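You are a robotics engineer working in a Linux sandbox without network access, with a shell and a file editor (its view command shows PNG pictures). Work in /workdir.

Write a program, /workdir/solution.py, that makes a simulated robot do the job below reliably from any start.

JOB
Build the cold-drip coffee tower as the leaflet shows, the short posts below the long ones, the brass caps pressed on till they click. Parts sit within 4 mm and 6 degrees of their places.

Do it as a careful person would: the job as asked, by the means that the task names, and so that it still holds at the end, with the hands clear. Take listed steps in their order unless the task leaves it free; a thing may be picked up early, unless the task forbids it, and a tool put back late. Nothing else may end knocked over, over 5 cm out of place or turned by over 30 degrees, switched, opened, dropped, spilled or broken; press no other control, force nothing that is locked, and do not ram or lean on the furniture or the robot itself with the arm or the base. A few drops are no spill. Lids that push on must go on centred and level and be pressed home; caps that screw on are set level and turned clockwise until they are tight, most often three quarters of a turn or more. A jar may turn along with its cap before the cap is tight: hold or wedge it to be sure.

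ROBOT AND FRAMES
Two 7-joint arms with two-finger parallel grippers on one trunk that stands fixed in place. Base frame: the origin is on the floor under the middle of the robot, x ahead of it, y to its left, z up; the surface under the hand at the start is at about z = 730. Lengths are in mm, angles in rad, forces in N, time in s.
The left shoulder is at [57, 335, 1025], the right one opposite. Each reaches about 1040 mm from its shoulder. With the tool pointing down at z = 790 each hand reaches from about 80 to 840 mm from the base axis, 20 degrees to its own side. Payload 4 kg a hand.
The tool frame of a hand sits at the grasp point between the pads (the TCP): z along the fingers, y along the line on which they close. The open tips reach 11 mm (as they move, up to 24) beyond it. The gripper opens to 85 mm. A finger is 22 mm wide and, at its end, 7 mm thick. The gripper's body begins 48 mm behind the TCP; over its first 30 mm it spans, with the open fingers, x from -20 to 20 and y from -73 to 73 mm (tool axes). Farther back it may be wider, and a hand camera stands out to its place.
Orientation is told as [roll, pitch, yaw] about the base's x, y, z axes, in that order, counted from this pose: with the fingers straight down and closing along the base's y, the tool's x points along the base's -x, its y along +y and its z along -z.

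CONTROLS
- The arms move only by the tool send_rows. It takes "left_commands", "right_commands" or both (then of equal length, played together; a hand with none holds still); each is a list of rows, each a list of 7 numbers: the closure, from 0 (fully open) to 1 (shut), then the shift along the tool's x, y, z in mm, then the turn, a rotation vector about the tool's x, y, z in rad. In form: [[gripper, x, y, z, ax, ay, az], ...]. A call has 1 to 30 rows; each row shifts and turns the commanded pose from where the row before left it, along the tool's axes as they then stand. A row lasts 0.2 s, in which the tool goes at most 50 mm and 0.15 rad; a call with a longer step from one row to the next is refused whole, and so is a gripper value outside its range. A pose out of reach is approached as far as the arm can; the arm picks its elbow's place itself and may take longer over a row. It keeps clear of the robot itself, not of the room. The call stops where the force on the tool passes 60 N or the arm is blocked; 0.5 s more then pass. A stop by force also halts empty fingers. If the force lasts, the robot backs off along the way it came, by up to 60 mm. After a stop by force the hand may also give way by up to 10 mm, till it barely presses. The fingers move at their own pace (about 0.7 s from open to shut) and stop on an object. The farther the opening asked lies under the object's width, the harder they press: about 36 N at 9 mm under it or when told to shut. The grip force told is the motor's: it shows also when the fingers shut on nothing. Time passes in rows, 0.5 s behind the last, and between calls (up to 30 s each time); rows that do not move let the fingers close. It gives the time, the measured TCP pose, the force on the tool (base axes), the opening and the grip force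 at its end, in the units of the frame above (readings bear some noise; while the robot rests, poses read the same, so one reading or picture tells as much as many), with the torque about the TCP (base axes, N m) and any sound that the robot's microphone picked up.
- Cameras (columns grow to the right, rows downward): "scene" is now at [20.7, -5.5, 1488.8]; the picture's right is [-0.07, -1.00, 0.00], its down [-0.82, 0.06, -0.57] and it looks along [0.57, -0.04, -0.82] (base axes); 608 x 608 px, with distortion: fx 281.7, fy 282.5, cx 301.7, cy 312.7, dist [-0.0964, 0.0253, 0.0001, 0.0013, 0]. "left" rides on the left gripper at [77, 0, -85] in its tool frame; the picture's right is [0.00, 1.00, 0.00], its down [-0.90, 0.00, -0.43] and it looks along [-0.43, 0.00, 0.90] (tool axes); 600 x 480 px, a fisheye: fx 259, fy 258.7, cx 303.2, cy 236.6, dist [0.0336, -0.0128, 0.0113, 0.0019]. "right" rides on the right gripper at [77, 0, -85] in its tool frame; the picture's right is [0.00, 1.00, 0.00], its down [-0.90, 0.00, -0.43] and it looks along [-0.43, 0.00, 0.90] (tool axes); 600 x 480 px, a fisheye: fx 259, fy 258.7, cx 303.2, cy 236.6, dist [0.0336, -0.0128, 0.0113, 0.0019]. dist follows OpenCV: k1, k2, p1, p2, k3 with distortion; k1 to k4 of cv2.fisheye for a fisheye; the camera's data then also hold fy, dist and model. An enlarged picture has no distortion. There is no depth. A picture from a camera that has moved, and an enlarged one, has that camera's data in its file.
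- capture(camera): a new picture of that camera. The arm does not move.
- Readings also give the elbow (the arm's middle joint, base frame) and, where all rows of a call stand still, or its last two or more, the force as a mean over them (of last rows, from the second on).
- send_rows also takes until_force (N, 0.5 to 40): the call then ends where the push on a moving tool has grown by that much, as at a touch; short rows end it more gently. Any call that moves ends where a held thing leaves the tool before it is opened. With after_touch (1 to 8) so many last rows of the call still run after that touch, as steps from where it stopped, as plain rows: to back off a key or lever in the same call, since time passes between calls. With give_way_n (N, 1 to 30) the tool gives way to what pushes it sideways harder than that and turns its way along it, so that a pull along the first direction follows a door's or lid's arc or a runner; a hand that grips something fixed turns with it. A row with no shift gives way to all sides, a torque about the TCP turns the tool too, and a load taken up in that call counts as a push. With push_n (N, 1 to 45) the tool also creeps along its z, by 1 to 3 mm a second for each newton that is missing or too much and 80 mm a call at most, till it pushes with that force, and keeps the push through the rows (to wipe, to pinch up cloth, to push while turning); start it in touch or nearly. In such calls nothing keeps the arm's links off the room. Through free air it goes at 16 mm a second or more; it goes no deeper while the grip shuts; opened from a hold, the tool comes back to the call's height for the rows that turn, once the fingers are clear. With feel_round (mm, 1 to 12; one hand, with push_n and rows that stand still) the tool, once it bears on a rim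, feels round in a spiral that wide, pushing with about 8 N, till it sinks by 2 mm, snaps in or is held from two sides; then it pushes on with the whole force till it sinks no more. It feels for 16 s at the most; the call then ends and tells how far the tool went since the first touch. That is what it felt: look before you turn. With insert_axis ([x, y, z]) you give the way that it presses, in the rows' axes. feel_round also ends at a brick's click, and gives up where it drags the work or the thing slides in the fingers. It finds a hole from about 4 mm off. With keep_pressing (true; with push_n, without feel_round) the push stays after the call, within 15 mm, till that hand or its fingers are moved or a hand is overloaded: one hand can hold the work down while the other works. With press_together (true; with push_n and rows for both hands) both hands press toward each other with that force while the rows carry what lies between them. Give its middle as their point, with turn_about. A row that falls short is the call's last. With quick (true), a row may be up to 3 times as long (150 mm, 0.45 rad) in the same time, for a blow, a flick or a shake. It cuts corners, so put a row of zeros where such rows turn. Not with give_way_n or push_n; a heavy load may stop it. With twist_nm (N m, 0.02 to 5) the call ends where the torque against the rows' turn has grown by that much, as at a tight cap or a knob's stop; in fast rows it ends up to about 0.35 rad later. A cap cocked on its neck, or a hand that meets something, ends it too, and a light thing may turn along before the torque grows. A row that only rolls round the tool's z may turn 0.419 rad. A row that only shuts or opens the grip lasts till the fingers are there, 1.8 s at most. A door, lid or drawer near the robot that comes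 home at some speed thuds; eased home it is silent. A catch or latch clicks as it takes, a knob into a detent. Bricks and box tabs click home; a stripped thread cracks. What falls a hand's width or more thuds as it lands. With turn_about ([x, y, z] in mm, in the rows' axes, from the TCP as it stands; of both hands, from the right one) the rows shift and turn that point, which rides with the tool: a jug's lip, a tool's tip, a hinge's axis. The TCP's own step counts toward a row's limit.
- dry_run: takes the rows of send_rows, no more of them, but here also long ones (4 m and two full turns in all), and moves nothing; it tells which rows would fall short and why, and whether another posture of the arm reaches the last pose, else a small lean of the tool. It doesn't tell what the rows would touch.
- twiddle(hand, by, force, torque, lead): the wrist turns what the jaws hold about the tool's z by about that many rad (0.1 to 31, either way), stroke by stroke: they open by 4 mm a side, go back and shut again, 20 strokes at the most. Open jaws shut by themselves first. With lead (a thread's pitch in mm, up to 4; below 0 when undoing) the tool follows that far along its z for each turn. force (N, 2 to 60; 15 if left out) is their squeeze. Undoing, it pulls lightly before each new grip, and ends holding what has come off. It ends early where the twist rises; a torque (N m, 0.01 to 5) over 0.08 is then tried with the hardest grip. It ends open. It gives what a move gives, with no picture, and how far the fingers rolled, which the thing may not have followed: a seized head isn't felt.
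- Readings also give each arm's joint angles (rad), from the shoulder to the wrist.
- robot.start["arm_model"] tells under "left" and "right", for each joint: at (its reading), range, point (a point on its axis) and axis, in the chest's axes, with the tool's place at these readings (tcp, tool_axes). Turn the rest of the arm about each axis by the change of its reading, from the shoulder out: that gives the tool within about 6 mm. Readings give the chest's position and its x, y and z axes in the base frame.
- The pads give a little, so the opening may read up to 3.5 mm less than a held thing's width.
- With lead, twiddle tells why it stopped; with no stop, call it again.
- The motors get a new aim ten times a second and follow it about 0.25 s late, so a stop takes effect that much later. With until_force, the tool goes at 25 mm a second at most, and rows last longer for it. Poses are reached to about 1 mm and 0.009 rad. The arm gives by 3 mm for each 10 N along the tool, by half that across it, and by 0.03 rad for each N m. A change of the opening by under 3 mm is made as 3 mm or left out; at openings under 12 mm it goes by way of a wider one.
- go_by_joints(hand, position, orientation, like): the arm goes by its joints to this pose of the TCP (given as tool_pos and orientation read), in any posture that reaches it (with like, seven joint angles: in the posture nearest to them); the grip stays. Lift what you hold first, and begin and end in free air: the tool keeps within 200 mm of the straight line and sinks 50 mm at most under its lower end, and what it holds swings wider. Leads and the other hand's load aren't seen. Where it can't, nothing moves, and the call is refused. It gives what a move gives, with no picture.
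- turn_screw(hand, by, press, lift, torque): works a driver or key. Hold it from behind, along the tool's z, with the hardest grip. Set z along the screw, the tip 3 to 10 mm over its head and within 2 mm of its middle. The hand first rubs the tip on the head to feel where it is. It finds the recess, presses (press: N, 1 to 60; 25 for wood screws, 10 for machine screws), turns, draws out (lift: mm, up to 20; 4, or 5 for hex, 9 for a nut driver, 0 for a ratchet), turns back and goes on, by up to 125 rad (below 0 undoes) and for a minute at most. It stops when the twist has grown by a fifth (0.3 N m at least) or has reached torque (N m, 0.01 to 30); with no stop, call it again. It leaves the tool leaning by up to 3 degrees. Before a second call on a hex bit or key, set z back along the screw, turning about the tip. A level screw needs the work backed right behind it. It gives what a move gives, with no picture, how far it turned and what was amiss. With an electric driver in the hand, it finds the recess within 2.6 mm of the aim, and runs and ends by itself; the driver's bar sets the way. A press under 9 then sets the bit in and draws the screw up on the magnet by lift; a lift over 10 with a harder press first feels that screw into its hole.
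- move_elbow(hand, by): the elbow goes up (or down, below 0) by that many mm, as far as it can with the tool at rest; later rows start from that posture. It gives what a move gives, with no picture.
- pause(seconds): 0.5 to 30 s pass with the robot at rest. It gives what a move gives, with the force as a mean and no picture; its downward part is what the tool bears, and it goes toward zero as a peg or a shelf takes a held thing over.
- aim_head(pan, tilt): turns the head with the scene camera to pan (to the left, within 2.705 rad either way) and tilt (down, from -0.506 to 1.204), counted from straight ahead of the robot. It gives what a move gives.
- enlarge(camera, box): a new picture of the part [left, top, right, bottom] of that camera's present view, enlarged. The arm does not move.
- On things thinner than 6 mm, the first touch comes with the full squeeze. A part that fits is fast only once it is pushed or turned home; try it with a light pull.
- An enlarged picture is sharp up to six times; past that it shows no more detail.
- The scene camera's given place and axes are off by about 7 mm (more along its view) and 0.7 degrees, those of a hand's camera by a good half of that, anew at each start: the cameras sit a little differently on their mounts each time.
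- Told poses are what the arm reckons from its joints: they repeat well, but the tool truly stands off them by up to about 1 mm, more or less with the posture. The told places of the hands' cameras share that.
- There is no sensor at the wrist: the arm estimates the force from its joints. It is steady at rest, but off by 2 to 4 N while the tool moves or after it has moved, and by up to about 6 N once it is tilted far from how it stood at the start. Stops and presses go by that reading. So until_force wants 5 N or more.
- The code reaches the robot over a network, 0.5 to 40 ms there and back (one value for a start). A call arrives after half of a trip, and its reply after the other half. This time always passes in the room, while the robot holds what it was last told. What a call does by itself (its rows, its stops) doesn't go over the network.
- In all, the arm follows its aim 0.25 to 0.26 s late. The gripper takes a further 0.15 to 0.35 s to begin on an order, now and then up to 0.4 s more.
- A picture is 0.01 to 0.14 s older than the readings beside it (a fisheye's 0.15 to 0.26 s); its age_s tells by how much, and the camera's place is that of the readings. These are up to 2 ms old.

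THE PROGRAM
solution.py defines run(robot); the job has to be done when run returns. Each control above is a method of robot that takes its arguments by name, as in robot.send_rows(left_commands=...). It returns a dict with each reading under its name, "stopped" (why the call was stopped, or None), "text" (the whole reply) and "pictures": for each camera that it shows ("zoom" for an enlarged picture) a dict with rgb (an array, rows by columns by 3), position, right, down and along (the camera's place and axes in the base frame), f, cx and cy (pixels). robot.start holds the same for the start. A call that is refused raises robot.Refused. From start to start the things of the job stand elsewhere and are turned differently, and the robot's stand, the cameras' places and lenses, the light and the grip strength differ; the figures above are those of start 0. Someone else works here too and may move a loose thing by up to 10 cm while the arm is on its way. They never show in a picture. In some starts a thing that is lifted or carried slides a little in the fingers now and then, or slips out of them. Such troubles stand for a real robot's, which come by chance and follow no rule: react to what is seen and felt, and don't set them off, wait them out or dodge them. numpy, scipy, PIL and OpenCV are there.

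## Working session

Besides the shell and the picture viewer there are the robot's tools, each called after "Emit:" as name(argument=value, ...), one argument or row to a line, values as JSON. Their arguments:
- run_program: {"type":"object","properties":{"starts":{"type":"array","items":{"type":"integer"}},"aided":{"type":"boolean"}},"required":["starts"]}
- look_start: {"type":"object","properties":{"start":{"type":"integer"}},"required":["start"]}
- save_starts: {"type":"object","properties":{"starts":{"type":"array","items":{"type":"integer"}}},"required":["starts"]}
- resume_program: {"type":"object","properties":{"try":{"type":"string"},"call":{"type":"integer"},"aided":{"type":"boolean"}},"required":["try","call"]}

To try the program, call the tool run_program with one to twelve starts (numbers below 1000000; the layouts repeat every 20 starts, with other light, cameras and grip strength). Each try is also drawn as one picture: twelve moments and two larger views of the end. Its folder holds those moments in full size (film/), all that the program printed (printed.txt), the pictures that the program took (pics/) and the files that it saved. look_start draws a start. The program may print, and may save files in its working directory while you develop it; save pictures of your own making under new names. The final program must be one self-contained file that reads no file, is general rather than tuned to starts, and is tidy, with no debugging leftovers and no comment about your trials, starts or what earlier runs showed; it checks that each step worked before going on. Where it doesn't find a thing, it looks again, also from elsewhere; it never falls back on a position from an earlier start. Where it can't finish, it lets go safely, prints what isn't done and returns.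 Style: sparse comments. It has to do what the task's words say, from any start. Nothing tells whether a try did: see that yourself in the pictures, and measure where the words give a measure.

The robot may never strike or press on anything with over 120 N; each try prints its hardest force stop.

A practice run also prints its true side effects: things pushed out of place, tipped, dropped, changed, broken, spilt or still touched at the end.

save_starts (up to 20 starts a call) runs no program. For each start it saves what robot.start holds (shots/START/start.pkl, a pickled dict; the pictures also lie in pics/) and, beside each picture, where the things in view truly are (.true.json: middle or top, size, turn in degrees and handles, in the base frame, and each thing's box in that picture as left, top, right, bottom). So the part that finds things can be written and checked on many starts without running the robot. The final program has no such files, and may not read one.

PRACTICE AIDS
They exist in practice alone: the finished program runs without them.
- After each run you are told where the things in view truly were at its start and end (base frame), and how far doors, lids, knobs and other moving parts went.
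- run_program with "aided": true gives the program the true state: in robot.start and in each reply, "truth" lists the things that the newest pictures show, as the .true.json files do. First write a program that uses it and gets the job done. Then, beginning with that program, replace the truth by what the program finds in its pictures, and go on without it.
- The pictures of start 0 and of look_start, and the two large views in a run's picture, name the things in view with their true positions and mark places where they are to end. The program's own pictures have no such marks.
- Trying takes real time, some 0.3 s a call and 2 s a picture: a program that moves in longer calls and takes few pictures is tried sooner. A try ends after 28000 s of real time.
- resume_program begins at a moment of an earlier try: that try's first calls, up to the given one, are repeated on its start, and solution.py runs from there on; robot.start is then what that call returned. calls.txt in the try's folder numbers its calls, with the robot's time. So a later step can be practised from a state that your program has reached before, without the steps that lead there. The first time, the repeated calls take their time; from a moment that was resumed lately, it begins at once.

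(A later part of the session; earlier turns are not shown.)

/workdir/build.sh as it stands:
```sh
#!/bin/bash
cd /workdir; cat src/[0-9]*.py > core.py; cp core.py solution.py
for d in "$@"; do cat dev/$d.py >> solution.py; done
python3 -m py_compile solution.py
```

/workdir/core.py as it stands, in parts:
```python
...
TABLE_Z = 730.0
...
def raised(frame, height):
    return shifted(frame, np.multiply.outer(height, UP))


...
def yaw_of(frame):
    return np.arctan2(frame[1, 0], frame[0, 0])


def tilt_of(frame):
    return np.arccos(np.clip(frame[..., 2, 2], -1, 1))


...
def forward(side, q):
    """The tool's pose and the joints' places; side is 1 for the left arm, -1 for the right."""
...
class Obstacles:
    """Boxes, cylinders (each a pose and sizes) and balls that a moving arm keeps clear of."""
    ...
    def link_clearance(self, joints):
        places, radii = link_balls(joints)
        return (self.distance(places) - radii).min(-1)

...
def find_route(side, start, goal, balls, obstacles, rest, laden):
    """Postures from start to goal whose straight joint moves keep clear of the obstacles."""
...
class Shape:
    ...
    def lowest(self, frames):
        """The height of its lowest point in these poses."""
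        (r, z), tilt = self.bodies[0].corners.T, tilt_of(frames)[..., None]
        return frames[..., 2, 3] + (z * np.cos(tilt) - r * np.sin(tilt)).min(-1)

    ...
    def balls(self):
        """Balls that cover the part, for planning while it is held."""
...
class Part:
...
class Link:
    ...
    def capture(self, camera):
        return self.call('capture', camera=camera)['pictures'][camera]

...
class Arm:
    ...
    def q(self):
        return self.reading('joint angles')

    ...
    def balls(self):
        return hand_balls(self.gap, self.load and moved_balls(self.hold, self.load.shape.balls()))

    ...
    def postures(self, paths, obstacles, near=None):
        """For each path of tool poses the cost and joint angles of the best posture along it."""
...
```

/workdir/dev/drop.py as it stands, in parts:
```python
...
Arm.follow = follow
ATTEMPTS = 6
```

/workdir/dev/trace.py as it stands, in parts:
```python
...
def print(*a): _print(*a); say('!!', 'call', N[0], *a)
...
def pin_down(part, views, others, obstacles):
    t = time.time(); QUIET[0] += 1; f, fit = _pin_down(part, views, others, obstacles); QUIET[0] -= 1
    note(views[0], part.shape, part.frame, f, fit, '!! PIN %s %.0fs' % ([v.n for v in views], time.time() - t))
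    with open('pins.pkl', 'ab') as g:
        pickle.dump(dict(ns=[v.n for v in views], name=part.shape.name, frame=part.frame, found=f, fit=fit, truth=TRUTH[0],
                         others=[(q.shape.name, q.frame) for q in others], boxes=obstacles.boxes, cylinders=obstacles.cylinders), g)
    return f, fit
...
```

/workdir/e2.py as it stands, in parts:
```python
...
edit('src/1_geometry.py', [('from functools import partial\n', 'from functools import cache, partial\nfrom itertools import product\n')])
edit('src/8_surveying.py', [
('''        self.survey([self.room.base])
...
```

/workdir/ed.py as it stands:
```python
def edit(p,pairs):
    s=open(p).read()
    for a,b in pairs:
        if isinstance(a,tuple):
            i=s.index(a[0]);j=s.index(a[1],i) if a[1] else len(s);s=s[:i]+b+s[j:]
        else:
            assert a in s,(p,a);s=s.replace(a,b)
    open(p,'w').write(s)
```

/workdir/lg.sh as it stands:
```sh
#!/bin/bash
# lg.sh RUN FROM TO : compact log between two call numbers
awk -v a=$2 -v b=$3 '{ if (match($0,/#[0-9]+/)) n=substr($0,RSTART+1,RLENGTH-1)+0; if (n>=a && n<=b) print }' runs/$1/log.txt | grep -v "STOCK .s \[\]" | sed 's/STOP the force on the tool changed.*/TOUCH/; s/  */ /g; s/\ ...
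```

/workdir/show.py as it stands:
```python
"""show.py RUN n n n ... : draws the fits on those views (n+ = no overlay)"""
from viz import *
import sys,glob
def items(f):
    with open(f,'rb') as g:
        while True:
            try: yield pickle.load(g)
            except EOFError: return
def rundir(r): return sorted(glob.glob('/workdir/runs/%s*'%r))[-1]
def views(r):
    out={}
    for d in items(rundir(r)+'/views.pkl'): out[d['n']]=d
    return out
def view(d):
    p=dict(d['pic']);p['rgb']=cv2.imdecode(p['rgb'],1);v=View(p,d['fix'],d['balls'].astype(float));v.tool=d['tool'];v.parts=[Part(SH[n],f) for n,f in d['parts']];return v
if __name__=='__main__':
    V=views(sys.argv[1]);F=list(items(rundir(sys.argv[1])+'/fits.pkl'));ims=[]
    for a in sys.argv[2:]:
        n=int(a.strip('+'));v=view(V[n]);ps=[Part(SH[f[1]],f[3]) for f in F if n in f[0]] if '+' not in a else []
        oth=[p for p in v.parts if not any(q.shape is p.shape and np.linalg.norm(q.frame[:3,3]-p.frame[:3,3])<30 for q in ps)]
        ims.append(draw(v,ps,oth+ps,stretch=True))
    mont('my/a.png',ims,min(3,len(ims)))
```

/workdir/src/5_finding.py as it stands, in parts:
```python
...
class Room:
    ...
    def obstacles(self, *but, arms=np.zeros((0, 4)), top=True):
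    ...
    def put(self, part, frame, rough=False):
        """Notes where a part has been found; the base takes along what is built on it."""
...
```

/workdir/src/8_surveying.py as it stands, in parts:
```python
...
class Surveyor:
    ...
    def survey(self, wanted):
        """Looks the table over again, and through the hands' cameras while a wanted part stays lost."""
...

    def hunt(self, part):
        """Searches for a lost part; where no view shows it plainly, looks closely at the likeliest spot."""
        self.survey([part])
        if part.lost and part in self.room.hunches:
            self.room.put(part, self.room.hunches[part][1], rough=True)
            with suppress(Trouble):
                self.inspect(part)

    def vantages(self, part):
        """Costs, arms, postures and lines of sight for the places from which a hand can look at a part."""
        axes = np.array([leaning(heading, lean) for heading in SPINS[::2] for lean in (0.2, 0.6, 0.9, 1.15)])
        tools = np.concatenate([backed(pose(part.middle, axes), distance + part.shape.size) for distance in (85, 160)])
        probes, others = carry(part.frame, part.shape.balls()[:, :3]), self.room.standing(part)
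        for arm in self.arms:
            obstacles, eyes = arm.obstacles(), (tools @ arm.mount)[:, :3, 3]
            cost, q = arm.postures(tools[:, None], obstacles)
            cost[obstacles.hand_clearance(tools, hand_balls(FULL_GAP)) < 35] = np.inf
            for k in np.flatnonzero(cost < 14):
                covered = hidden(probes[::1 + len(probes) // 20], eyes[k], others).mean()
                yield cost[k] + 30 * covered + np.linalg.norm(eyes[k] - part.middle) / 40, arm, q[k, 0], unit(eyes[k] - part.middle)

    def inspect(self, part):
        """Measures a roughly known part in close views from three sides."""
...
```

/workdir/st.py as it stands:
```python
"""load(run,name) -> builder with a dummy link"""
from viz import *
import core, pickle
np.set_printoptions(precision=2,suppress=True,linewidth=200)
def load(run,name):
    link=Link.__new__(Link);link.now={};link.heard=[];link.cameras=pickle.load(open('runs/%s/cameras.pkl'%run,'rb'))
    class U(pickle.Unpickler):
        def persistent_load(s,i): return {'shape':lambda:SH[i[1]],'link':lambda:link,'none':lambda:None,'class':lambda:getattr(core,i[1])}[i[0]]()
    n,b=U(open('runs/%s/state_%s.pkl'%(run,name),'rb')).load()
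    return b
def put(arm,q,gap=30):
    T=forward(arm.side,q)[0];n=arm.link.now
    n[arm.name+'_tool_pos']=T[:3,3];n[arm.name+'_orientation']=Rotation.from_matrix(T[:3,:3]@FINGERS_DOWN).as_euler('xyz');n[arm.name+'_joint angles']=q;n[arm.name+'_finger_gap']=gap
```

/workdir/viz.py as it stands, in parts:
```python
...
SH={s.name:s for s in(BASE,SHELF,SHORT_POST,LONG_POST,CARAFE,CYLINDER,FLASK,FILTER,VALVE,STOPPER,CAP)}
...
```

View /workdir/my/a.png

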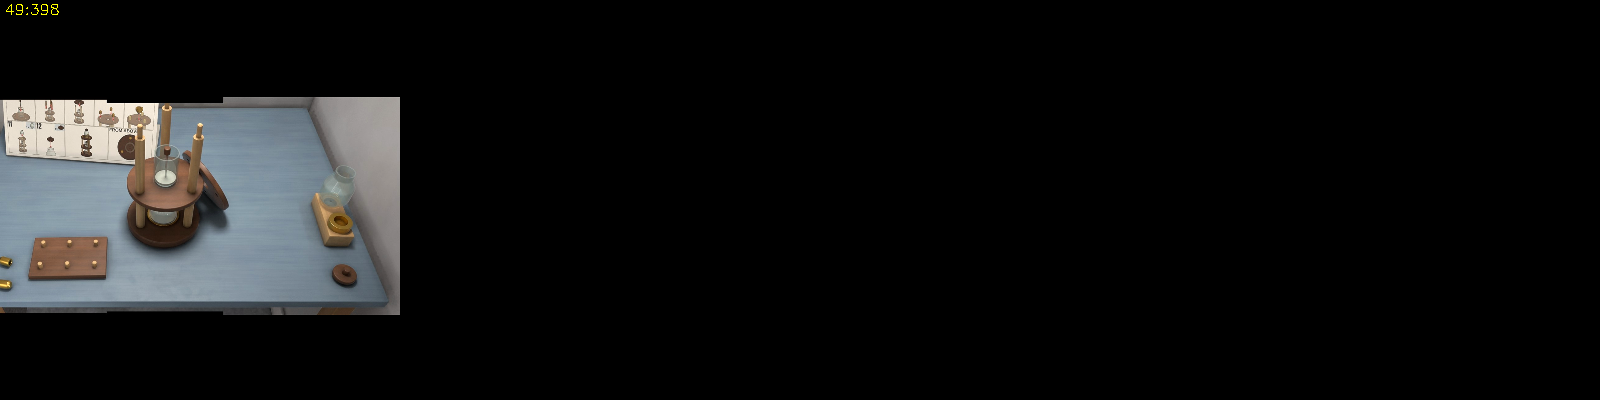

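```bash
cd /workdir && python3 - <<'E'
from ed import edit
edit('src/8_surveying.py',[(("    def hunt(self, part):","    def vantages("),'''    def hunt(self, part):
        """Searches for a lost part; where no view shows it plainly, looks closely where it fell and at the likeliest spot."""
        last = part.frame
        self.survey([part])
        guesses = [self.room.hunches[part][1]] if part in self.room.hunches else []
        if part.taken:
            guesses.insert(0, raised(last, TABLE_Z + part.shape.radius / 2 - part.shape.lowest(last)))
        for guess in guesses:
            if part.lost:
                self.room.put(part, guess, rough=True)
                with suppress(Trouble):
                    self.inspect(part)
        if part.lost:
            part.frame = last

''')])
E
sed -i 's/^ATTEMPTS = 6/ATTEMPTS = 7/' dev/drop.py; ./build.sh trace drop
cat > t30.py <<'E'
"""rerun pin_down on logged cases: t30.py RUN [first view n]"""
from show import *
import sys,time
np.set_printoptions(precision=1,suppress=True)
r=sys.argv[1];V=views(r)
for d in items(rundir(r)+'/pins.pkl'):
    if len(sys.argv)>2 and str(d['ns'][0]) not in sys.argv[2:]: continue
    p=Part(SH[d['name']],d['frame']);f,fit=pin_down(p,[view(V[n]) for n in d['ns']],[Part(SH[n],f) for n,f in d['others']],Obstacles(d['boxes'],d['cylinders']))
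    m=Part(p.shape,f).middle;o=min([o for o in d['truth'] if o['name']==d['name']],key=lambda o:np.linalg.norm(m-o['centre']))
    print(d['ns'],d['name'],'%.2f was %.2f'%(fit,d['fit']),m-o['centre'],o['tilt'],np.degrees(tilt_of(f)).round())
E
python3 t30.py 021_start47 403
```

```text
[403, 408, 414] coffee filter 0.70 was 0.24 [-0.5  0.2  0.7] 0 0.0
```

Emit:
run_program(
  starts=[53,54,55,56,57,58,59,60],
  aided=true,
)

```text
start 53: the program ran to its end; ended at 1543 s after 571 calls; force stops 0; side effects: drip short1 on the floor; picture: runs/022_start53/film.png
truly, at the start (base frame, mm): tower base middle [651.0, -3.0, 749.0], turned -92.0 degrees; glass carafe middle [466.0, -149.0, 773.0], turned 106.0 degrees; short post middle [484.0, 282.0, 808.0], turned -91.0 degrees; short post middle [484.0, 222.0, 808.0], turned -91.0 degrees; short post middle [483.0, 162.0, 808.0], turned -91.0 degrees; round shelf middle [684.0, 220.0, 736.0], turned -80.0 degrees; long post middle [544.0, 281.0, 828.0], turned -91.0 degrees; long post middle [544.0, 221.0, 828.0], turned -91.0 degrees; long post middle [543.0, 161.0, 828.0], turned -91.0 degrees; round shelf middle [681.0, -212.0, 736.0], turned -88.0 degrees; glass cylinder middle [541.0, -253.0, 775.0], turned 63.0 degrees; coffee filter middle [507.0, -43.0, 772.0], turned 154.0 degrees; drip valve middle [530.0, -372.0, 754.0], turned 14.0 degrees; water flask middle [781.0, -411.0, 811.0], turned -112.0 degrees; flask stopper middle [431.0, -391.0, 745.0], turned 19.0 degrees; brass cap middle [702.0, 439.0, 739.0], turned 74.0 degrees
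truly, at the end (base frame, mm): tower base middle [651.0, -3.0, 749.0], turned -92.0 degrees; glass carafe middle [651.0, -2.0, 793.0], turned 86.0 degrees; short post middle [565.0, -19.0, 10.0], turned 16.0 degrees; short post middle [621.0, 53.0, 814.0], turned -156.0 degrees; short post middle [715.0, -6.0, 814.0], turned -125.0 degrees; round shelf middle [684.0, 220.0, 736.0], turned -80.0 degrees; long post middle [544.0, 281.0, 828.0], turned -91.0 degrees; long post middle [544.0, 221.0, 828.0], turned -91.0 degrees; long post middle [543.0, 161.0, 828.0], turned -91.0 degrees; round shelf middle [681.0, -212.0, 736.0], turned -88.0 degrees; glass cylinder middle [541.0, -253.0, 775.0], turned 63.0 degrees; coffee filter middle [507.0, -43.0, 772.0], turned 154.0 degrees; drip valve middle [530.0, -372.0, 754.0], turned 14.0 degrees; water flask middle [781.0, -411.0, 811.0], turned -112.0 degrees; flask stopper middle [431.0, -391.0, 745.0], turned 19.0 degrees; brass cap middle [702.0, 439.0, 739.0], turned 74.0 degrees
Trouble: the short post slipped out of the fingers.
Trouble: the short post is not where it was.
Trouble: the short post is not where it was.
Trouble: the short post is not where it was.
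Trouble: the short post is not where it was.
Trouble: the short post is not where it was.
Trouble: the short post is not where it was.
Stopped: 7 attempts at a step failed. Not in place: short post, round shelf, glass cylinder, coffee filter, long post, long post, long post, round shelf, brass cap, brass cap, brass cap, drip valve, water flask, flask stopper

start 54: the program ran to its end; ended at 1545 s after 715 calls; force stops 0; side effects: none; picture: runs/022_start54/film.png
truly, at the start (base frame, mm): tower base middle [640.0, 5.0, 749.0], turned -90.0 degrees; glass carafe middle [562.0, -236.0, 773.0], turned 66.0 degrees; short post middle [505.0, 280.0, 808.0], turned -90.0 degrees; short post middle [505.0, 220.0, 808.0], turned -90.0 degrees; short post middle [505.0, 160.0, 808.0], turned -90.0 degrees; round shelf middle [695.0, 243.0, 736.0], turned -86.0 degrees; long post middle [565.0, 280.0, 828.0], turned -90.0 degrees; long post middle [565.0, 220.0, 828.0], turned -90.0 degrees; long post middle [565.0, 160.0, 828.0], turned -90.0 degrees; round shelf middle [722.0, -186.0, 736.0], turned -179.0 degrees; glass cylinder middle [450.0, -7.0, 775.0], turned 37.0 degrees; coffee filter middle [463.0, -173.0, 772.0], turned -32.0 degrees; drip valve middle [639.0, -367.0, 760.0], turned -117.0 degrees; water flask middle [705.0, -400.0, 811.0], turned -117.0 degrees; flask stopper middle [506.0, -382.0, 745.0], turned -80.0 degrees; brass cap middle [549.0, 338.0, 739.0], turned 101.0 degrees
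truly, at the end (base frame, mm): tower base middle [637.0, 11.0, 749.0], turned -90.0 degrees; glass carafe middle [638.0, 10.0, 793.0], turned -137.0 degrees; short post middle [606.0, 67.0, 814.0], turned -74.0 degrees; short post middle [605.0, -44.0, 814.0], turned 132.0 degrees; short post middle [701.0, 10.0, 814.0], turned -123.0 degrees; round shelf middle [637.0, 11.0, 1008.0], turned -91.0 degrees; long post middle [606.0, 66.0, 946.0], turned -106.0 degrees; long post middle [605.0, -44.0, 946.0], turned -151.0 degrees; long post middle [701.0, 10.0, 946.0], turned -60.0 degrees; round shelf middle [638.0, 10.0, 856.0], turned -91.0 degrees; glass cylinder middle [638.0, 11.0, 895.0], turned 23.0 degrees; coffee filter middle [638.0, 10.0, 909.0], turned -49.0 degrees; drip valve middle [638.0, 11.0, 1006.0], turned -15.0 degrees; water flask middle [638.0, 11.0, 1073.0], turned -152.0 degrees; flask stopper middle [639.0, 11.0, 1135.0], turned 62.0 degrees; brass cap middle [605.0, -44.0, 1028.0], turned 134.0 degrees
Trouble: the glass carafe slipped out of the fingers.
Trouble: the glass carafe is not where it was.
Trouble: the round shelf slipped out of the fingers.
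Trouble: the round shelf slipped out of the fingers.
Trouble: the water flask slipped out of the fingers.
Trouble: the flask stopper slipped out of the fingers.
The tower is built.

start 55: the program ran to its end; ended at 2454 s after 920 calls; force stops 0; side effects: drip short3 on the floor; picture: runs/022_start55/film.png
truly, at the start (base frame, mm): tower base middle [687.0, 10.0, 749.0], turned -91.0 degrees; glass carafe middle [522.0, -34.0, 773.0], turned -116.0 degrees; short post middle [541.0, 289.0, 808.0], turned -91.0 degrees; short post middle [540.0, 230.0, 808.0], turned -91.0 degrees; short post middle [538.0, 170.0, 808.0], turned -91.0 degrees; round shelf middle [781.0, 222.0, 736.0], turned -78.0 degrees; long post middle [601.0, 288.0, 828.0], turned -91.0 degrees; long post middle [600.0, 228.0, 828.0], turned -91.0 degrees; long post middle [598.0, 168.0, 828.0], turned -91.0 degrees; round shelf middle [720.0, -205.0, 736.0], turned -115.0 degrees; glass cylinder middle [524.0, -136.0, 775.0], turned 54.0 degrees; coffee filter middle [548.0, -241.0, 772.0], turned 117.0 degrees; drip valve middle [735.0, -441.0, 754.0], turned 178.0 degrees; water flask middle [737.0, -365.0, 811.0], turned -90.0 degrees; flask stopper middle [543.0, -339.0, 745.0], turned 124.0 degrees; brass cap middle [511.0, 403.0, 739.0], turned -56.0 degrees
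truly, at the end (base frame, mm): tower base middle [687.0, 10.0, 749.0], turned -91.0 degrees; glass carafe middle [687.0, 10.0, 793.0], turned -134.0 degrees; short post middle [656.0, 66.0, 814.0], turned -124.0 degrees; short post middle [751.0, 8.0, 814.0], turned -135.0 degrees; round shelf middle [781.0, 222.0, 736.0], turned -78.0 degrees; long post middle [601.0, 288.0, 828.0], turned -91.0 degrees; long post middle [599.0, 228.0, 828.0], turned -91.0 degrees; long post middle [598.0, 168.0, 828.0], turned -91.0 degrees; round shelf middle [720.0, -205.0, 736.0], turned -115.0 degrees; glass cylinder middle [524.0, -136.0, 775.0], turned 54.0 degrees; coffee filter middle [548.0, -241.0, 772.0], turned 117.0 degrees; drip valve middle [735.0, -441.0, 754.0], turned 178.0 degrees; water flask middle [737.0, -365.0, 811.0], turned -90.0 degrees; flask stopper middle [543.0, -339.0, 745.0], turned 124.0 degrees; brass cap middle [511.0, 403.0, 739.0], turned -56.0 degrees; brass cap middle [637.0, 418.0, 739.0], turned -52.0 degrees
Trouble: the short post slipped out of the fingers.
Trouble: the short post is not where it was.
Trouble: the short post is not where it was.
Trouble: the short post is nowhere to be seen.
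Trouble: the short post is nowhere to be seen.
Trouble: the short post is nowhere to be seen.
Trouble: the short post is nowhere to be seen.
Trouble: the short post is not where it was.
Trouble: the short post is nowhere to be seen.
Trouble: the short post is nowhere to be seen.
Stopped: 7 attempts at a step failed. Not in place: short post, round shelf, glass cylinder, coffee filter, long post, long post, long post, round shelf, brass cap, brass cap, brass cap, drip valve, water flask, flask stopper

start 56: the program ran to its end; ended at 1745 s after 813 calls; force stops 0; side effects: none; picture: runs/022_start56/film.png
truly, at the start (base frame, mm): tower base middle [598.0, 12.0, 749.0], turned -90.0 degrees; glass carafe middle [484.0, -143.0, 773.0], turned 153.0 degrees; short post middle [455.0, 280.0, 808.0], turned -90.0 degrees; short post middle [455.0, 220.0, 808.0], turned -90.0 degrees; short post middle [455.0, 160.0, 808.0], turned -90.0 degrees; round shelf middle [639.0, 274.0, 736.0], turned -89.0 degrees; long post middle [515.0, 280.0, 828.0], turned -90.0 degrees; long post middle [515.0, 220.0, 828.0], turned -90.0 degrees; long post middle [515.0, 160.0, 828.0], turned -90.0 degrees; round shelf middle [811.0, -202.0, 736.0], turned -110.0 degrees; glass cylinder middle [534.0, -261.0, 775.0], turned 44.0 degrees; coffee filter middle [436.0, -326.0, 772.0], turned 37.0 degrees; drip valve middle [583.0, -390.0, 760.0], turned -73.0 degrees; water flask middle [654.0, -368.0, 811.0], turned -73.0 degrees; flask stopper middle [422.0, -411.0, 745.0], turned 137.0 degrees; brass cap middle [488.0, 394.0, 739.0], turned -4.0 degrees
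truly, at the end (base frame, mm): tower base middle [598.0, 12.0, 749.0], turned -90.0 degrees; glass carafe middle [598.0, 13.0, 793.0], turned 154.0 degrees; short post middle [565.0, 67.0, 814.0], turned -122.0 degrees; short post middle [566.0, -44.0, 814.0], turned 133.0 degrees; short post middle [662.0, 12.0, 814.0], turned -148.0 degrees; round shelf middle [598.0, 12.0, 1008.0], turned 150.0 degrees; long post middle [565.0, 67.0, 946.0], turned -87.0 degrees; long post middle [566.0, -44.0, 946.0], turned -152.0 degrees; long post middle [662.0, 12.0, 946.0], turned -72.0 degrees; round shelf middle [598.0, 12.0, 856.0], turned -90.0 degrees; glass cylinder middle [598.0, 11.0, 895.0], turned -137.0 degrees; coffee filter middle [599.0, 11.0, 909.0], turned 114.0 degrees; drip valve middle [598.0, 12.0, 1006.0], turned 68.0 degrees; water flask middle [598.0, 12.0, 1073.0], turned 52.0 degrees; flask stopper middle [599.0, 12.0, 1135.0], turned -95.0 degrees; brass cap middle [662.0, 12.0, 1028.0], turned 96.0 degrees
Trouble: the glass carafe slipped out of the fingers.
Trouble: the round shelf slipped out of the fingers.
Trouble: the glass cylinder is not where it was.
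Trouble: the long post slipped out of the fingers.
Trouble: the round shelf slipped out of the fingers.
Trouble: the drip valve slipped out of the fingers.
Trouble: the flask stopper slipped out of the fingers.
The tower is built.

start 57: the program ran to its end; ended at 901 s after 427 calls; force stops 0; side effects: none; picture: runs/022_start57/film.png
truly, at the start (base frame, mm): tower base middle [623.0, -33.0, 749.0], turned -90.0 degrees; glass carafe middle [455.0, -139.0, 773.0], turned -75.0 degrees; short post middle [436.0, 257.0, 808.0], turned -92.0 degrees; short post middle [434.0, 197.0, 808.0], turned -92.0 degrees; short post middle [431.0, 137.0, 808.0], turned -92.0 degrees; round shelf middle [628.0, 167.0, 736.0], turned -88.0 degrees; long post middle [496.0, 255.0, 828.0], turned -92.0 degrees; long post middle [493.0, 195.0, 828.0], turned -92.0 degrees; long post middle [491.0, 135.0, 828.0], turned -92.0 degrees; round shelf middle [627.0, -237.0, 736.0], turned 172.0 degrees; glass cylinder middle [479.0, -281.0, 775.0], turned -111.0 degrees; coffee filter middle [470.0, -31.0, 772.0], turned 83.0 degrees; drip valve middle [462.0, -405.0, 760.0], turned -88.0 degrees; water flask middle [536.0, -402.0, 811.0], turned -88.0 degrees; flask stopper middle [404.0, -329.0, 745.0], turned 90.0 degrees; brass cap middle [464.0, 374.0, 739.0], turned 152.0 degrees
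truly, at the end (base frame, mm): tower base middle [623.0, -33.0, 749.0], turned -90.0 degrees; glass carafe middle [622.0, -32.0, 793.0], turned -102.0 degrees; short post middle [687.0, -33.0, 814.0], turned -73.0 degrees; short post middle [591.0, 22.0, 814.0], turned -107.0 degrees; short post middle [591.0, -88.0, 814.0], turned 88.0 degrees; round shelf middle [623.0, -33.0, 856.0], turned -90.0 degrees; long post middle [494.0, 254.0, 828.0], turned -92.0 degrees; long post middle [493.0, 195.0, 828.0], turned -92.0 degrees; long post middle [491.0, 135.0, 828.0], turned -92.0 degrees; round shelf middle [627.0, -237.0, 736.0], turned 172.0 degrees; glass cylinder middle [624.0, -33.0, 895.0], turned -18.0 degrees; coffee filter middle [420.0, -94.0, 745.0], turned 147.0 degrees; drip valve middle [462.0, -405.0, 760.0], turned -88.0 degrees; water flask middle [536.0, -402.0, 811.0], turned -88.0 degrees; flask stopper middle [404.0, -329.0, 745.0], turned 90.0 degrees; brass cap middle [464.0, 374.0, 739.0], turned 152.0 degrees
Trouble: the right arm was stopped: stopped (right hand): the arm was blocked (upper arm on something outside); the commanded pose is now the measured one.
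Trouble: the right arm was stopped: stopped (right hand): the arm was blocked (upper arm on something outside); the commanded pose is now the measured one.
Trouble: the short post slipped out of the fingers.
Trouble: the short post is not where it was.
Trouble: the coffee filter slipped out of the fingers.
Trouble: the right arm was stopped: stopped (right hand): the arm was blocked (upper arm on something outside); the commanded pose is now the measured one.
Trouble: the right arm was stopped: stopped (right hand): the arm was blocked (upper arm on something outside); the commanded pose is now the measured one.
Trouble: the right arm was stopped: stopped (right hand): the arm was blocked (upper arm on something outside); the commanded pose is now the measured one.
Trouble: the right arm was stopped: stopped (right hand): the arm was blocked (upper arm on something outside); the commanded pose is now the measured one.
Trouble: the right arm was stopped: stopped (right hand): the arm was blocked (upper arm on something outside); the commanded pose is now the measured one.
Trouble: the right arm was stopped: stopped (right hand): the arm was blocked (upper arm on something outside); the commanded pose is now the measured one.
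Stopped: 7 attempts at a step failed. Not in place: coffee filter, long post, long post, long post, round shelf, brass cap, brass cap, brass cap, drip valve, water flask, flask stopper

start 58: the program ran to its end; ended at 815 s after 325 calls; force stops 0; side effects: none; picture: runs/022_start58/film.png
truly, at the start (base frame, mm): tower base middle [581.0, -92.0, 749.0], turned -93.0 degrees; glass carafe middle [419.0, -162.0, 773.0], turned -132.0 degrees; short post middle [387.0, 175.0, 808.0], turned -88.0 degrees; short post middle [389.0, 115.0, 808.0], turned -88.0 degrees; short post middle [392.0, 55.0, 808.0], turned -88.0 degrees; round shelf middle [623.0, 127.0, 736.0], turned -80.0 degrees; long post middle [447.0, 178.0, 828.0], turned -88.0 degrees; long post middle [449.0, 118.0, 828.0], turned -88.0 degrees; long post middle [452.0, 58.0, 828.0], turned -88.0 degrees; round shelf middle [498.0, -322.0, 736.0], turned -177.0 degrees; glass cylinder middle [344.0, -309.0, 775.0], turned -162.0 degrees; coffee filter middle [363.0, -412.0, 772.0], turned 167.0 degrees; drip valve middle [483.0, -493.0, 754.0], turned -51.0 degrees; water flask middle [643.0, -475.0, 811.0], turned -88.0 degrees; flask stopper middle [342.0, -495.0, 745.0], turned 103.0 degrees; brass cap middle [373.0, -58.0, 739.0], turned -49.0 degrees
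truly, at the end (base frame, mm): tower base middle [581.0, -92.0, 749.0], turned -93.0 degrees; glass carafe middle [405.0, 201.0, 34.0], turned 127.0 degrees; short post middle [387.0, 175.0, 808.0], turned -88.0 degrees; short post middle [389.0, 115.0, 808.0], turned -88.0 degrees; short post middle [392.0, 55.0, 808.0], turned -88.0 degrees; round shelf middle [623.0, 127.0, 736.0], turned -80.0 degrees; long post middle [447.0, 178.0, 828.0], turned -88.0 degrees; long post middle [449.0, 118.0, 828.0], turned -88.0 degrees; long post middle [452.0, 58.0, 828.0], turned -88.0 degrees; round shelf middle [498.0, -322.0, 736.0], turned -177.0 degrees; glass cylinder middle [344.0, -309.0, 775.0], turned -162.0 degrees; coffee filter middle [363.0, -412.0, 772.0], turned 167.0 degrees; drip valve middle [483.0, -493.0, 754.0], turned -51.0 degrees; water flask middle [643.0, -475.0, 811.0], turned -88.0 degrees; flask stopper middle [342.0, -495.0, 745.0], turned 103.0 degrees; brass cap middle [373.0, -58.0, 739.0], turned -49.0 degrees
Trouble: the glass carafe slipped out of the fingers.
Trouble: the glass carafe is not where it was.
Trouble: the glass carafe is not where it was.
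Trouble: the glass carafe is not where it was.
Trouble: the glass carafe is not where it was.
Trouble: the glass carafe is not where it was.
Trouble: the fingers did not close on the glass carafe.
Stopped: 7 attempts at a step failed. Not in place: glass carafe, short post, short post, short post, round shelf, glass cylinder, coffee filter, long post, long post, long post, round shelf, brass cap, brass cap, brass cap, drip valve, water flask, flask stopper

start 59: the program ran to its end; ended at 3177 s after 1194 calls; force stops 0; side effects: drip knob2 on the floor; picture: runs/022_start59/film.png
truly, at the start (base frame, mm): tower base middle [622.0, 15.0, 749.0], turned -96.0 degrees; glass carafe middle [459.0, -73.0, 773.0], turned -13.0 degrees; short post middle [413.0, 306.0, 808.0], turned -87.0 degrees; short post middle [416.0, 246.0, 808.0], turned -87.0 degrees; short post middle [418.0, 186.0, 808.0], turned -87.0 degrees; round shelf middle [650.0, 287.0, 736.0], turned 111.0 degrees; long post middle [473.0, 308.0, 828.0], turned -87.0 degrees; long post middle [475.0, 248.0, 828.0], turned -87.0 degrees; long post middle [478.0, 189.0, 828.0], turned -87.0 degrees; round shelf middle [742.0, -204.0, 736.0], turned -163.0 degrees; glass cylinder middle [578.0, -194.0, 775.0], turned -103.0 degrees; coffee filter middle [430.0, -229.0, 772.0], turned 126.0 degrees; drip valve middle [582.0, -379.0, 760.0], turned -91.0 degrees; water flask middle [656.0, -380.0, 811.0], turned -91.0 degrees; flask stopper middle [428.0, -329.0, 745.0], turned -90.0 degrees; brass cap middle [416.0, 432.0, 739.0], turned -136.0 degrees
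truly, at the end (base frame, mm): tower base middle [622.0, 15.0, 749.0], turned -96.0 degrees; glass carafe middle [623.0, 15.0, 793.0], turned -6.0 degrees; short post middle [585.0, -37.0, 814.0], turned -144.0 degrees; short post middle [596.0, 73.0, 814.0], turned -173.0 degrees; short post middle [686.0, 8.0, 814.0], turned -154.0 degrees; round shelf middle [622.0, 14.0, 1008.0], turned -96.0 degrees; long post middle [585.0, -37.0, 946.0], turned -95.0 degrees; long post middle [596.0, 73.0, 946.0], turned -174.0 degrees; long post middle [686.0, 8.0, 946.0], turned -65.0 degrees; round shelf middle [623.0, 15.0, 856.0], turned -96.0 degrees; glass cylinder middle [623.0, 14.0, 895.0], turned -79.0 degrees; coffee filter middle [624.0, 14.0, 909.0], turned 112.0 degrees; drip valve middle [582.0, -379.0, 760.0], turned -91.0 degrees; water flask middle [656.0, -380.0, 811.0], turned -91.0 degrees; flask stopper middle [428.0, -329.0, 745.0], turned -90.0 degrees; brass cap middle [596.0, 73.0, 1028.0], turned 88.0 degrees
Trouble: the round shelf slipped out of the fingers.
Trouble: the coffee filter is not where it was.
Trouble: the round shelf slipped out of the fingers.
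Trouble: the brass cap slipped out of the fingers.
Trouble: the brass cap is nowhere to be seen.
Trouble: the brass cap is nowhere to be seen.
Trouble: the brass cap is nowhere to be seen.
Trouble: the brass cap is nowhere to be seen.
Trouble: the brass cap is nowhere to be seen.
Trouble: the brass cap is nowhere to be seen.
Trouble: the brass cap is nowhere to be seen.
Stopped: 7 attempts at a step failed. Not in place: brass cap, drip valve, water flask, flask stopper

start 60: the program ran to its end; ended at 1541 s after 719 calls; force stops 0; side effects: none; picture: runs/022_start60/film.png
truly, at the start (base frame, mm): tower base middle [640.0, -45.0, 749.0], turned -90.0 degrees; glass carafe middle [494.0, -209.0, 773.0], turned -103.0 degrees; short post middle [478.0, 220.0, 808.0], turned -84.0 degrees; short post middle [484.0, 160.0, 808.0], turned -84.0 degrees; short post middle [491.0, 100.0, 808.0], turned -84.0 degrees; round shelf middle [705.0, 170.0, 736.0], turned -75.0 degrees; long post middle [537.0, 226.0, 828.0], turned -84.0 degrees; long post middle [544.0, 166.0, 828.0], turned -84.0 degrees; long post middle [551.0, 107.0, 828.0], turned -84.0 degrees; round shelf middle [678.0, -253.0, 736.0], turned -112.0 degrees; glass cylinder middle [480.0, -60.0, 775.0], turned 80.0 degrees; coffee filter middle [631.0, -492.0, 772.0], turned -9.0 degrees; drip valve middle [506.0, -307.0, 754.0], turned -166.0 degrees; water flask middle [687.0, -415.0, 811.0], turned -90.0 degrees; flask stopper middle [507.0, -396.0, 745.0], turned 8.0 degrees; brass cap middle [704.0, 313.0, 739.0], turned 169.0 degrees
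truly, at the end (base frame, mm): tower base middle [640.0, -45.0, 749.0], turned -90.0 degrees; glass carafe middle [640.0, -44.0, 793.0], turned -131.0 degrees; short post middle [608.0, -101.0, 814.0], turned 153.0 degrees; short post middle [608.0, 10.0, 814.0], turned -147.0 degrees; short post middle [704.0, -45.0, 814.0], turned -122.0 degrees; round shelf middle [641.0, -45.0, 856.0], turned -90.0 degrees; long post middle [608.0, -100.0, 946.0], turned -106.0 degrees; long post middle [608.0, 10.0, 946.0], turned -77.0 degrees; long post middle [704.0, -46.0, 946.0], turned -27.0 degrees; round shelf middle [640.0, -45.0, 1008.0], turned 29.0 degrees; glass cylinder middle [641.0, -45.0, 895.0], turned 68.0 degrees; coffee filter middle [640.0, -44.0, 909.0], turned 89.0 degrees; drip valve middle [640.0, -45.0, 1006.0], turned 121.0 degrees; water flask middle [639.0, -45.0, 1073.0], turned -33.0 degrees; flask stopper middle [640.0, -45.0, 1135.0], turned 175.0 degrees; brass cap middle [704.0, -46.0, 1028.0], turned 105.0 degrees
Trouble: the coffee filter slipped out of the fingers.
Trouble: the round shelf slipped out of the fingers.
Trouble: the brass cap slipped out of the fingers.
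Trouble: the water flask slipped out of the fingers.
Trouble: the flask stopper slipped out of the fingers.
The tower is built.
```

```bash
cd /workdir; grep -B3 "blocked" runs/022_start57/log.txt | sed 's/  */ /g' | cut -c1-200 | head -40; python3 t18.py 022_start53 022_start55 022_start58 022_start59; grep -h "DROP " runs/022_start5[3589]/log.txt
```

```text
 STOCK 1s ['drip valve [ 455. -407. 760.]', 'brass cap [589. 318. 739.] lying']
STATE 0 call 71 real 284
PLAN glass carafe [ 442. -137. 730.] right cost 5.9 w47 lean 30 head 119 3s
 #72 t163 r joints at [ 410.8 -325. 1038.4] F [ 2. -2. -1.] gap 85.2 g0 STOP the arm was blocked (upper arm on something outside); the commanded po 
!! call 72 Trouble: the right arm was stopped: stopped (right hand): the arm was blocked (upper arm on something outside); the commanded pose is now the measured one.
STATE 0_1 call 72 real 295
 #74 t168 r joints at [ 466.3 -332.7 1059.8] F [ 2. -2. -2.] gap 85.2 g0 STOP the arm was blocked (upper arm on something outside); the commanded po 
!! call 74 Trouble: the right arm was stopped: stopped (right hand): the arm was blocked (upper arm on something outside); the commanded pose is now the measured one.
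--
 #365 t790 r joints at [ 601. -368.7 1216.7] F [ 2. -1. -0.] gap 0.0 g26 
 #366 t793 r joints at [ 365.3 -330. 1012.9] F [ 4. -1. -1.] gap 0.0 g26 
 STOCK 2s ['drip valve [ 455. -407. 760.]', 'coffee filter LOST']
 #368 t803 r joints at [ 441.2 -332.2 1053.6] F [ 3. -0. -2.] gap 0.0 g26 STOP the arm was blocked (upper arm on something outside); the commanded po 
!! call 368 Trouble: the right arm was stopped: stopped (right hand): the arm was blocked (upper arm on something outside); the commanded pose is now the measured one.
STATE 6_2 call 368 real 1433
 #370 t807 r joints at [ 470.4 -339.5 1064.3] F [ 0. -1. -1.] gap 0.0 g26 STOP the arm was blocked (upper arm on something outside); the commanded po 
!! call 370 Trouble: the right arm was stopped: stopped (right hand): the arm was blocked (upper arm on something outside); the commanded pose is now the measured one.
STATE 6_3 call 370 real 1437
 #372 t811 r joints at [ 495.8 -346.4 1073. ] F [3. 0. 0.] gap 0.0 g27 STOP the arm was blocked (upper arm on something outside); the commanded po 
!! call 372 Trouble: the right arm was stopped: stopped (right hand): the arm was blocked (upper arm on something outside); the commanded pose is now the measured one.
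--
 #395 t840 r joints at [ 484.7 -355.3 1067.5] F [ 3. -1. -1.] gap 0.0 g26 
 #396 t842 r joints at [ 365.3 -330. 1012.3] F [ 3. -1. -1.] gap 0.0 g26 
 STOCK 2s ['drip valve [ 455. -407. 760.]', 'coffee filter LOST']
 #398 t852 r joints at [ 442.4 -332.5 1054.9] F [ 3. -0. 0.] gap 0.0 g26 STOP the arm was blocked (upper arm on something outside); the commanded po 
!! call 398 Trouble: the right arm was stopped: stopped (right hand): the arm was blocked (upper arm on something outside); the commanded pose is now the measured one.
STATE 6_5 call 398 real 1508
 #400 t857 r joints at [ 495.9 -338.5 1076. ] F [1. 4. 4.] gap 0.0 g26 STOP the arm was blocked (upper arm on something outside); the commanded po 
!! call 400 Trouble: the right arm was stopped: stopped (right hand): the arm was blocked (upper arm on something outside); the commanded pose is now the measured one.
--
 #423 t885 r joints at [ 600.4 -368.7 1216.8] F [ 4. -1. -2.] gap 0.0 g27 
 #424 t888 r joints at [ 364.9 -329.9 1012.9] F [3. 0. 0.] gap 0.0 g27 
 STOCK 2s ['drip valve [ 455. -407. 760.]', 'coffee filter LOST']
 #426 t898 r joints at [ 445.8 -333.3 1056.2] F [ 5. -1. -0.] gap 0.0 g26 STOP the arm was blocked (upper arm on something outside); the commanded po 
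!! call 426 Trouble: the right arm was stopped: stopped (right hand): the arm was blocked (upper arm on something outside); the commanded pose is now the measured one.
!! call 426 Stopped: 7 attempts at a step failed. Not in place: coffee filter, long post, long post, long post, round shelf, brass cap, brass cap, brass cap, drip valve, water flask, flask stopper
 #427 t900 r joints at [ 504.1 -344.1 1079.5] F [ 3. -0. -0.] gap 0.0 g26 STOP the arm was blocked (upper arm on something outside); the commanded po 
== 022_start53
161 spost z104 -> 175 post [565, -19, 10] t90 d170 | not where it w
== 022_start55
87 spost z68 -> 101 post [269, 68, 33] t68 d293 | not where it w,nowhere to be 
== 022_start58
69 carafe z53 -> 84 carafe [723, -306, 1295] t55 d269 | not where it w,on the glass c
== 022_start59
162 shelf z26 -> 179  | ok
367 shelf z53 -> 384  | ok
465 cap z106 -> 481  | ok
!! DROP 161 short post [463.6 118.2 834.2]
!! DROP 87 short post [555.6 129.2 798.8]
!! DROP 69 glass carafe [555.5 -95.1 783.4]
!! DROP 162 round shelf [ 740.2 -204.   756.6]
!! DROP 367 round shelf [649.  286.3 783.6]
!! DROP 465 brass cap [425.6 286.2 836.9]
```

View /workdir/runs/022_start57/film.png

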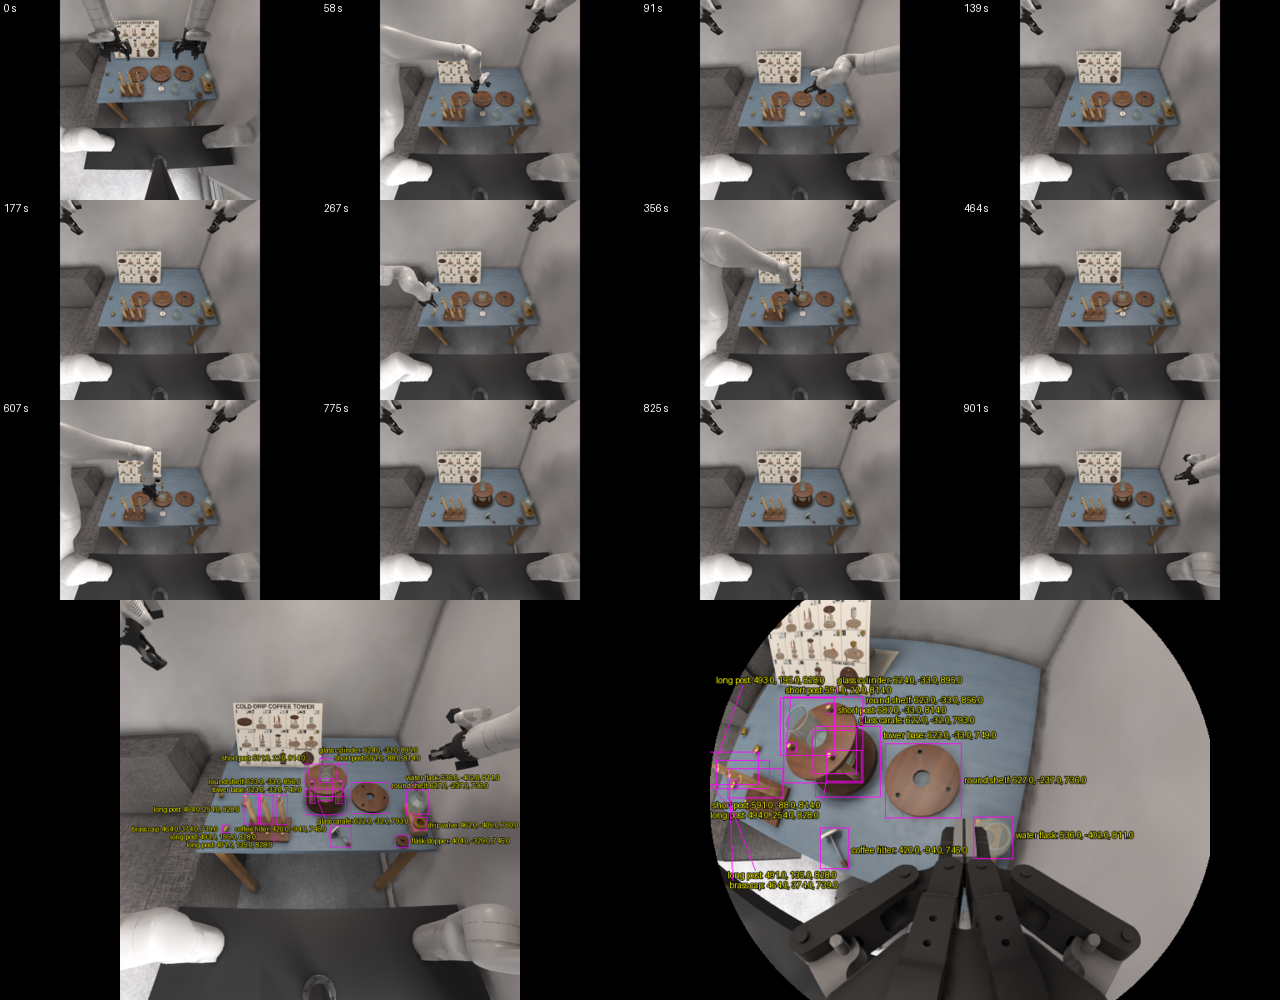

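```bash
cd /workdir && ./lg.sh 022_start57 40 76 150 | grep -v "locate\|settle"; cat > t31.py <<'E'
from st import *
from show import views
b=load('022_start57','6_2');a=b.arms[1]
for x in b.arms: put(x,x.rest,0)
print(b.room.table[0][:3,3],np.degrees(yaw_of(b.room.table[0])),b.room.table[1])
V=views('022_start57');T=V[367]['tool'];ob=a.obstacles();c,q=a.postures(T[None,None],ob);q=q[0,0];print(c,q)
r=find_route(-1,q,a.rest,a.balls(),ob,a.rest,False)
for s in np.linspace(r[0],r[1],8):
    t,J=forward(-1,s);print(t[:3,3].round(),'elbow',J[3].round(),'wrist',J[5].round(),ob.link_clearance(J).round())
E
python3 t31.py; ls runs/022_start57/pics | head -5; ls runs/022_start57/film
```

```text
 #41 r joints at [516.1 -88.8 966.2] F [3 0 -2] gap 85.2 g0 
 #45 r joints at [583.9 -51.7 891.7] F [1 0 0] gap 85.2 g0 
 #48 r joints at [584.7 -52.5 913.3] F [0 -1 -1] gap 85.2 g0 
 #51 r joints at [584.3 -52.4 913.2] F [1 0 -1] gap 85.2 g0 
 #54 r joints at [582.4 -111.6 889.2] F [1 0 -1] gap 85.2 g0 
CAL [-1.5 1.9 -4.6] [0 0.3 -0.1] err 0.18 12 [('tower base', array([621.9, -32.5]), -0.0), ('round shelf', array([626.5, -237.4]), 21.8), ('round shel
 #58 r joints at [713.8 -296.4 1305.7] F [3 -1 0] gap 85.2 g0 
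 SCENE 68
 STOCK 2s ['drip valve [455 -407 760]', 'brass cap LOST']
 #69 r joints at [600.4 -368.7 1215.9] F [2 -2 -2] gap 85.2 g0 
 #70 r joints at [364.8 -330.2 1012.5] F [3 -1 0] gap 85.2 g0 
 STOCK 1s ['drip valve [455 -407 760]', 'brass cap [589 318 739] lying']
STATE 0 call 71 real 284
PLAN glass carafe [442 -137 730] right cost 5.9 w47 lean 30 head 119 3s
 #72 r joints at [410.8 -325 1038.4] F [2 -2 -1] gap 85.2 g0 STOP the arm was blocked (upper arm on something outside); the commanded po 
!! call 72 Trouble: the right arm was stopped: stopped (right hand): the arm was blocked (upper arm on something outside); the commanded pose is now t
STATE 0_1 call 72 real 295
 #74 r joints at [466.3 -332.7 1059.8] F [2 -2 -2] gap 85.2 g0 STOP the arm was blocked (upper arm on something outside); the commanded po 
!! call 74 Trouble: the right arm was stopped: stopped (right hand): the arm was blocked (upper arm on something outside); the commanded pose is now t
STATE 0_2 call 74 real 299
 #76 r joints at [713.6 -296.1 1305 ] F [2 -3 -1] gap 85.2 g0 
 SCENE 86
 STOCK 1s ['drip valve [455 -407 760]']
PLAN glass carafe [442 -137 730] right cost 7.3 w47 lean 20 head 150 4s
[730.13   5.02 730.  ] 2.8829636573791504 [382.52 495.03]
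[5.38] [-2.69  0.37 -2.72  2.42  0.31  0.48 -0.23]
[ 365. -330. 1013.] elbow [ -82. -380. 1418.] wrist [ 191. -334. 1268.] 81.0
[ 395. -330. 1036.] elbow [ -67. -400. 1420.] wrist [ 213. -348. 1286.] 75.0
[ 424. -333. 1058.] elbow [ -49. -416. 1423.] wrist [ 237. -362. 1302.] 58.0
[ 454. -338. 1077.] elbow [ -29. -428. 1425.] wrist [ 262. -374. 1317.] 44.0
[ 483. -343. 1095.] elbow [  -8. -437. 1426.] wrist [ 287. -385. 1330.] 35.0
[ 513. -349. 1112.] elbow [  13. -441. 1428.] wrist [ 312. -393. 1343.] 29.0
[ 542. -355. 1129.] elbow [  34. -442. 1430.] wrist [ 336. -400. 1356.] 28.0
[ 571. -360. 1147.] elbow [  54. -439. 1431.] wrist [ 360. -403. 1369.] 29.0
000_left.json
000_left.png
000_right.json
000_right.png
000_scene.json
00_0s.png
01_58s.png
02_91s.png
03_139s.png
04_177s.png
05_267s.png
06_356s.png
07_464s.png
08_607s.png
09_775s.png
10_825s.png
11_901s.png
```

View /workdir/runs/022_start57/pics/000_scene.png

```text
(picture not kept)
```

```bash
cd /workdir && cat dev/top.py dev/survey.py; cat mont.py; cat > solution.py <<'E'
def run(robot):
    for pan, tilt in ((-1.0, 0.4), (-1.9, 0.3), (-2.6, 0.3), (1.2, 0.4), (2.2, 0.3)):
        robot.aim_head(pan=pan, tilt=tilt)
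        robot.capture(camera='scene')
    raise SystemExit
E
```

```text
def resumed(robot):
    b = load(robot, '/workdir/runs/012_start0/state_11.pkl')
    b.surveyor = Surveyor(b.link, b.room, b.arms); b.surveyor.scene_fix = b.scene_fix
    b.built[BASE] = b.room.base; b.done = 11
    return b
import pickle
def go(robot,h,q):
    s=1 if h=='left' else -1
    T=forward(s,np.array(q,float))[0]
    r=robot.go_by_joints(hand=h,position=T[:3,3].tolist(),orientation=Rotation.from_matrix(T[:3,:3]@FINGERS_DOWN).as_euler('xyz').tolist(),like=list(map(float,q)))
    if r['stopped']: print(r['text'])
    return r
def run(robot):
    log=[]
    go(robot,'left',[-.2,.2,0,1.25,0,.7,1.2]); r=go(robot,'right',[0.05,.2,0,1.25,0,.7,1.2])
    robot.aim_head(pan=0,tilt=.92);robot.pause(seconds=.5)
    log.append(robot.capture(camera='scene')['pictures']['scene'])
    for v in (205,300):
        for u in (130,240,350):
            log.append(robot.enlarge(camera='scene',box=[u,v,u+125,v+125])['pictures']['zoom'])
    pickle.dump(log,open('log.pkl','wb'))
import sys
from PIL import Image
def mont(out, files, cols, scale=1.0):
    ims=[Image.open(f).convert('RGB') if isinstance(f,str) else f for f in files]
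    ims=[i.resize((int(i.width*scale),int(i.height*scale)),Image.LANCZOS) for i in ims]
    w=max(i.width for i in ims);h=max(i.height for i in ims)
    rows=(len(ims)+cols-1)//cols
    M=Image.new('RGB',(w*cols,h*rows))
    for k,i in enumerate(ims): M.paste(i,((k%cols)*w,(k//cols)*h))
    M.save(out)
if __name__=='__main__':
    mont(sys.argv[1],sys.argv[4:],int(sys.argv[2]),float(sys.argv[3]))
```

```bash
cd /workdir && sed -i "s/raise SystemExit/raise RuntimeError('look-around only')/" solution.py
```

```text
(no output)
```

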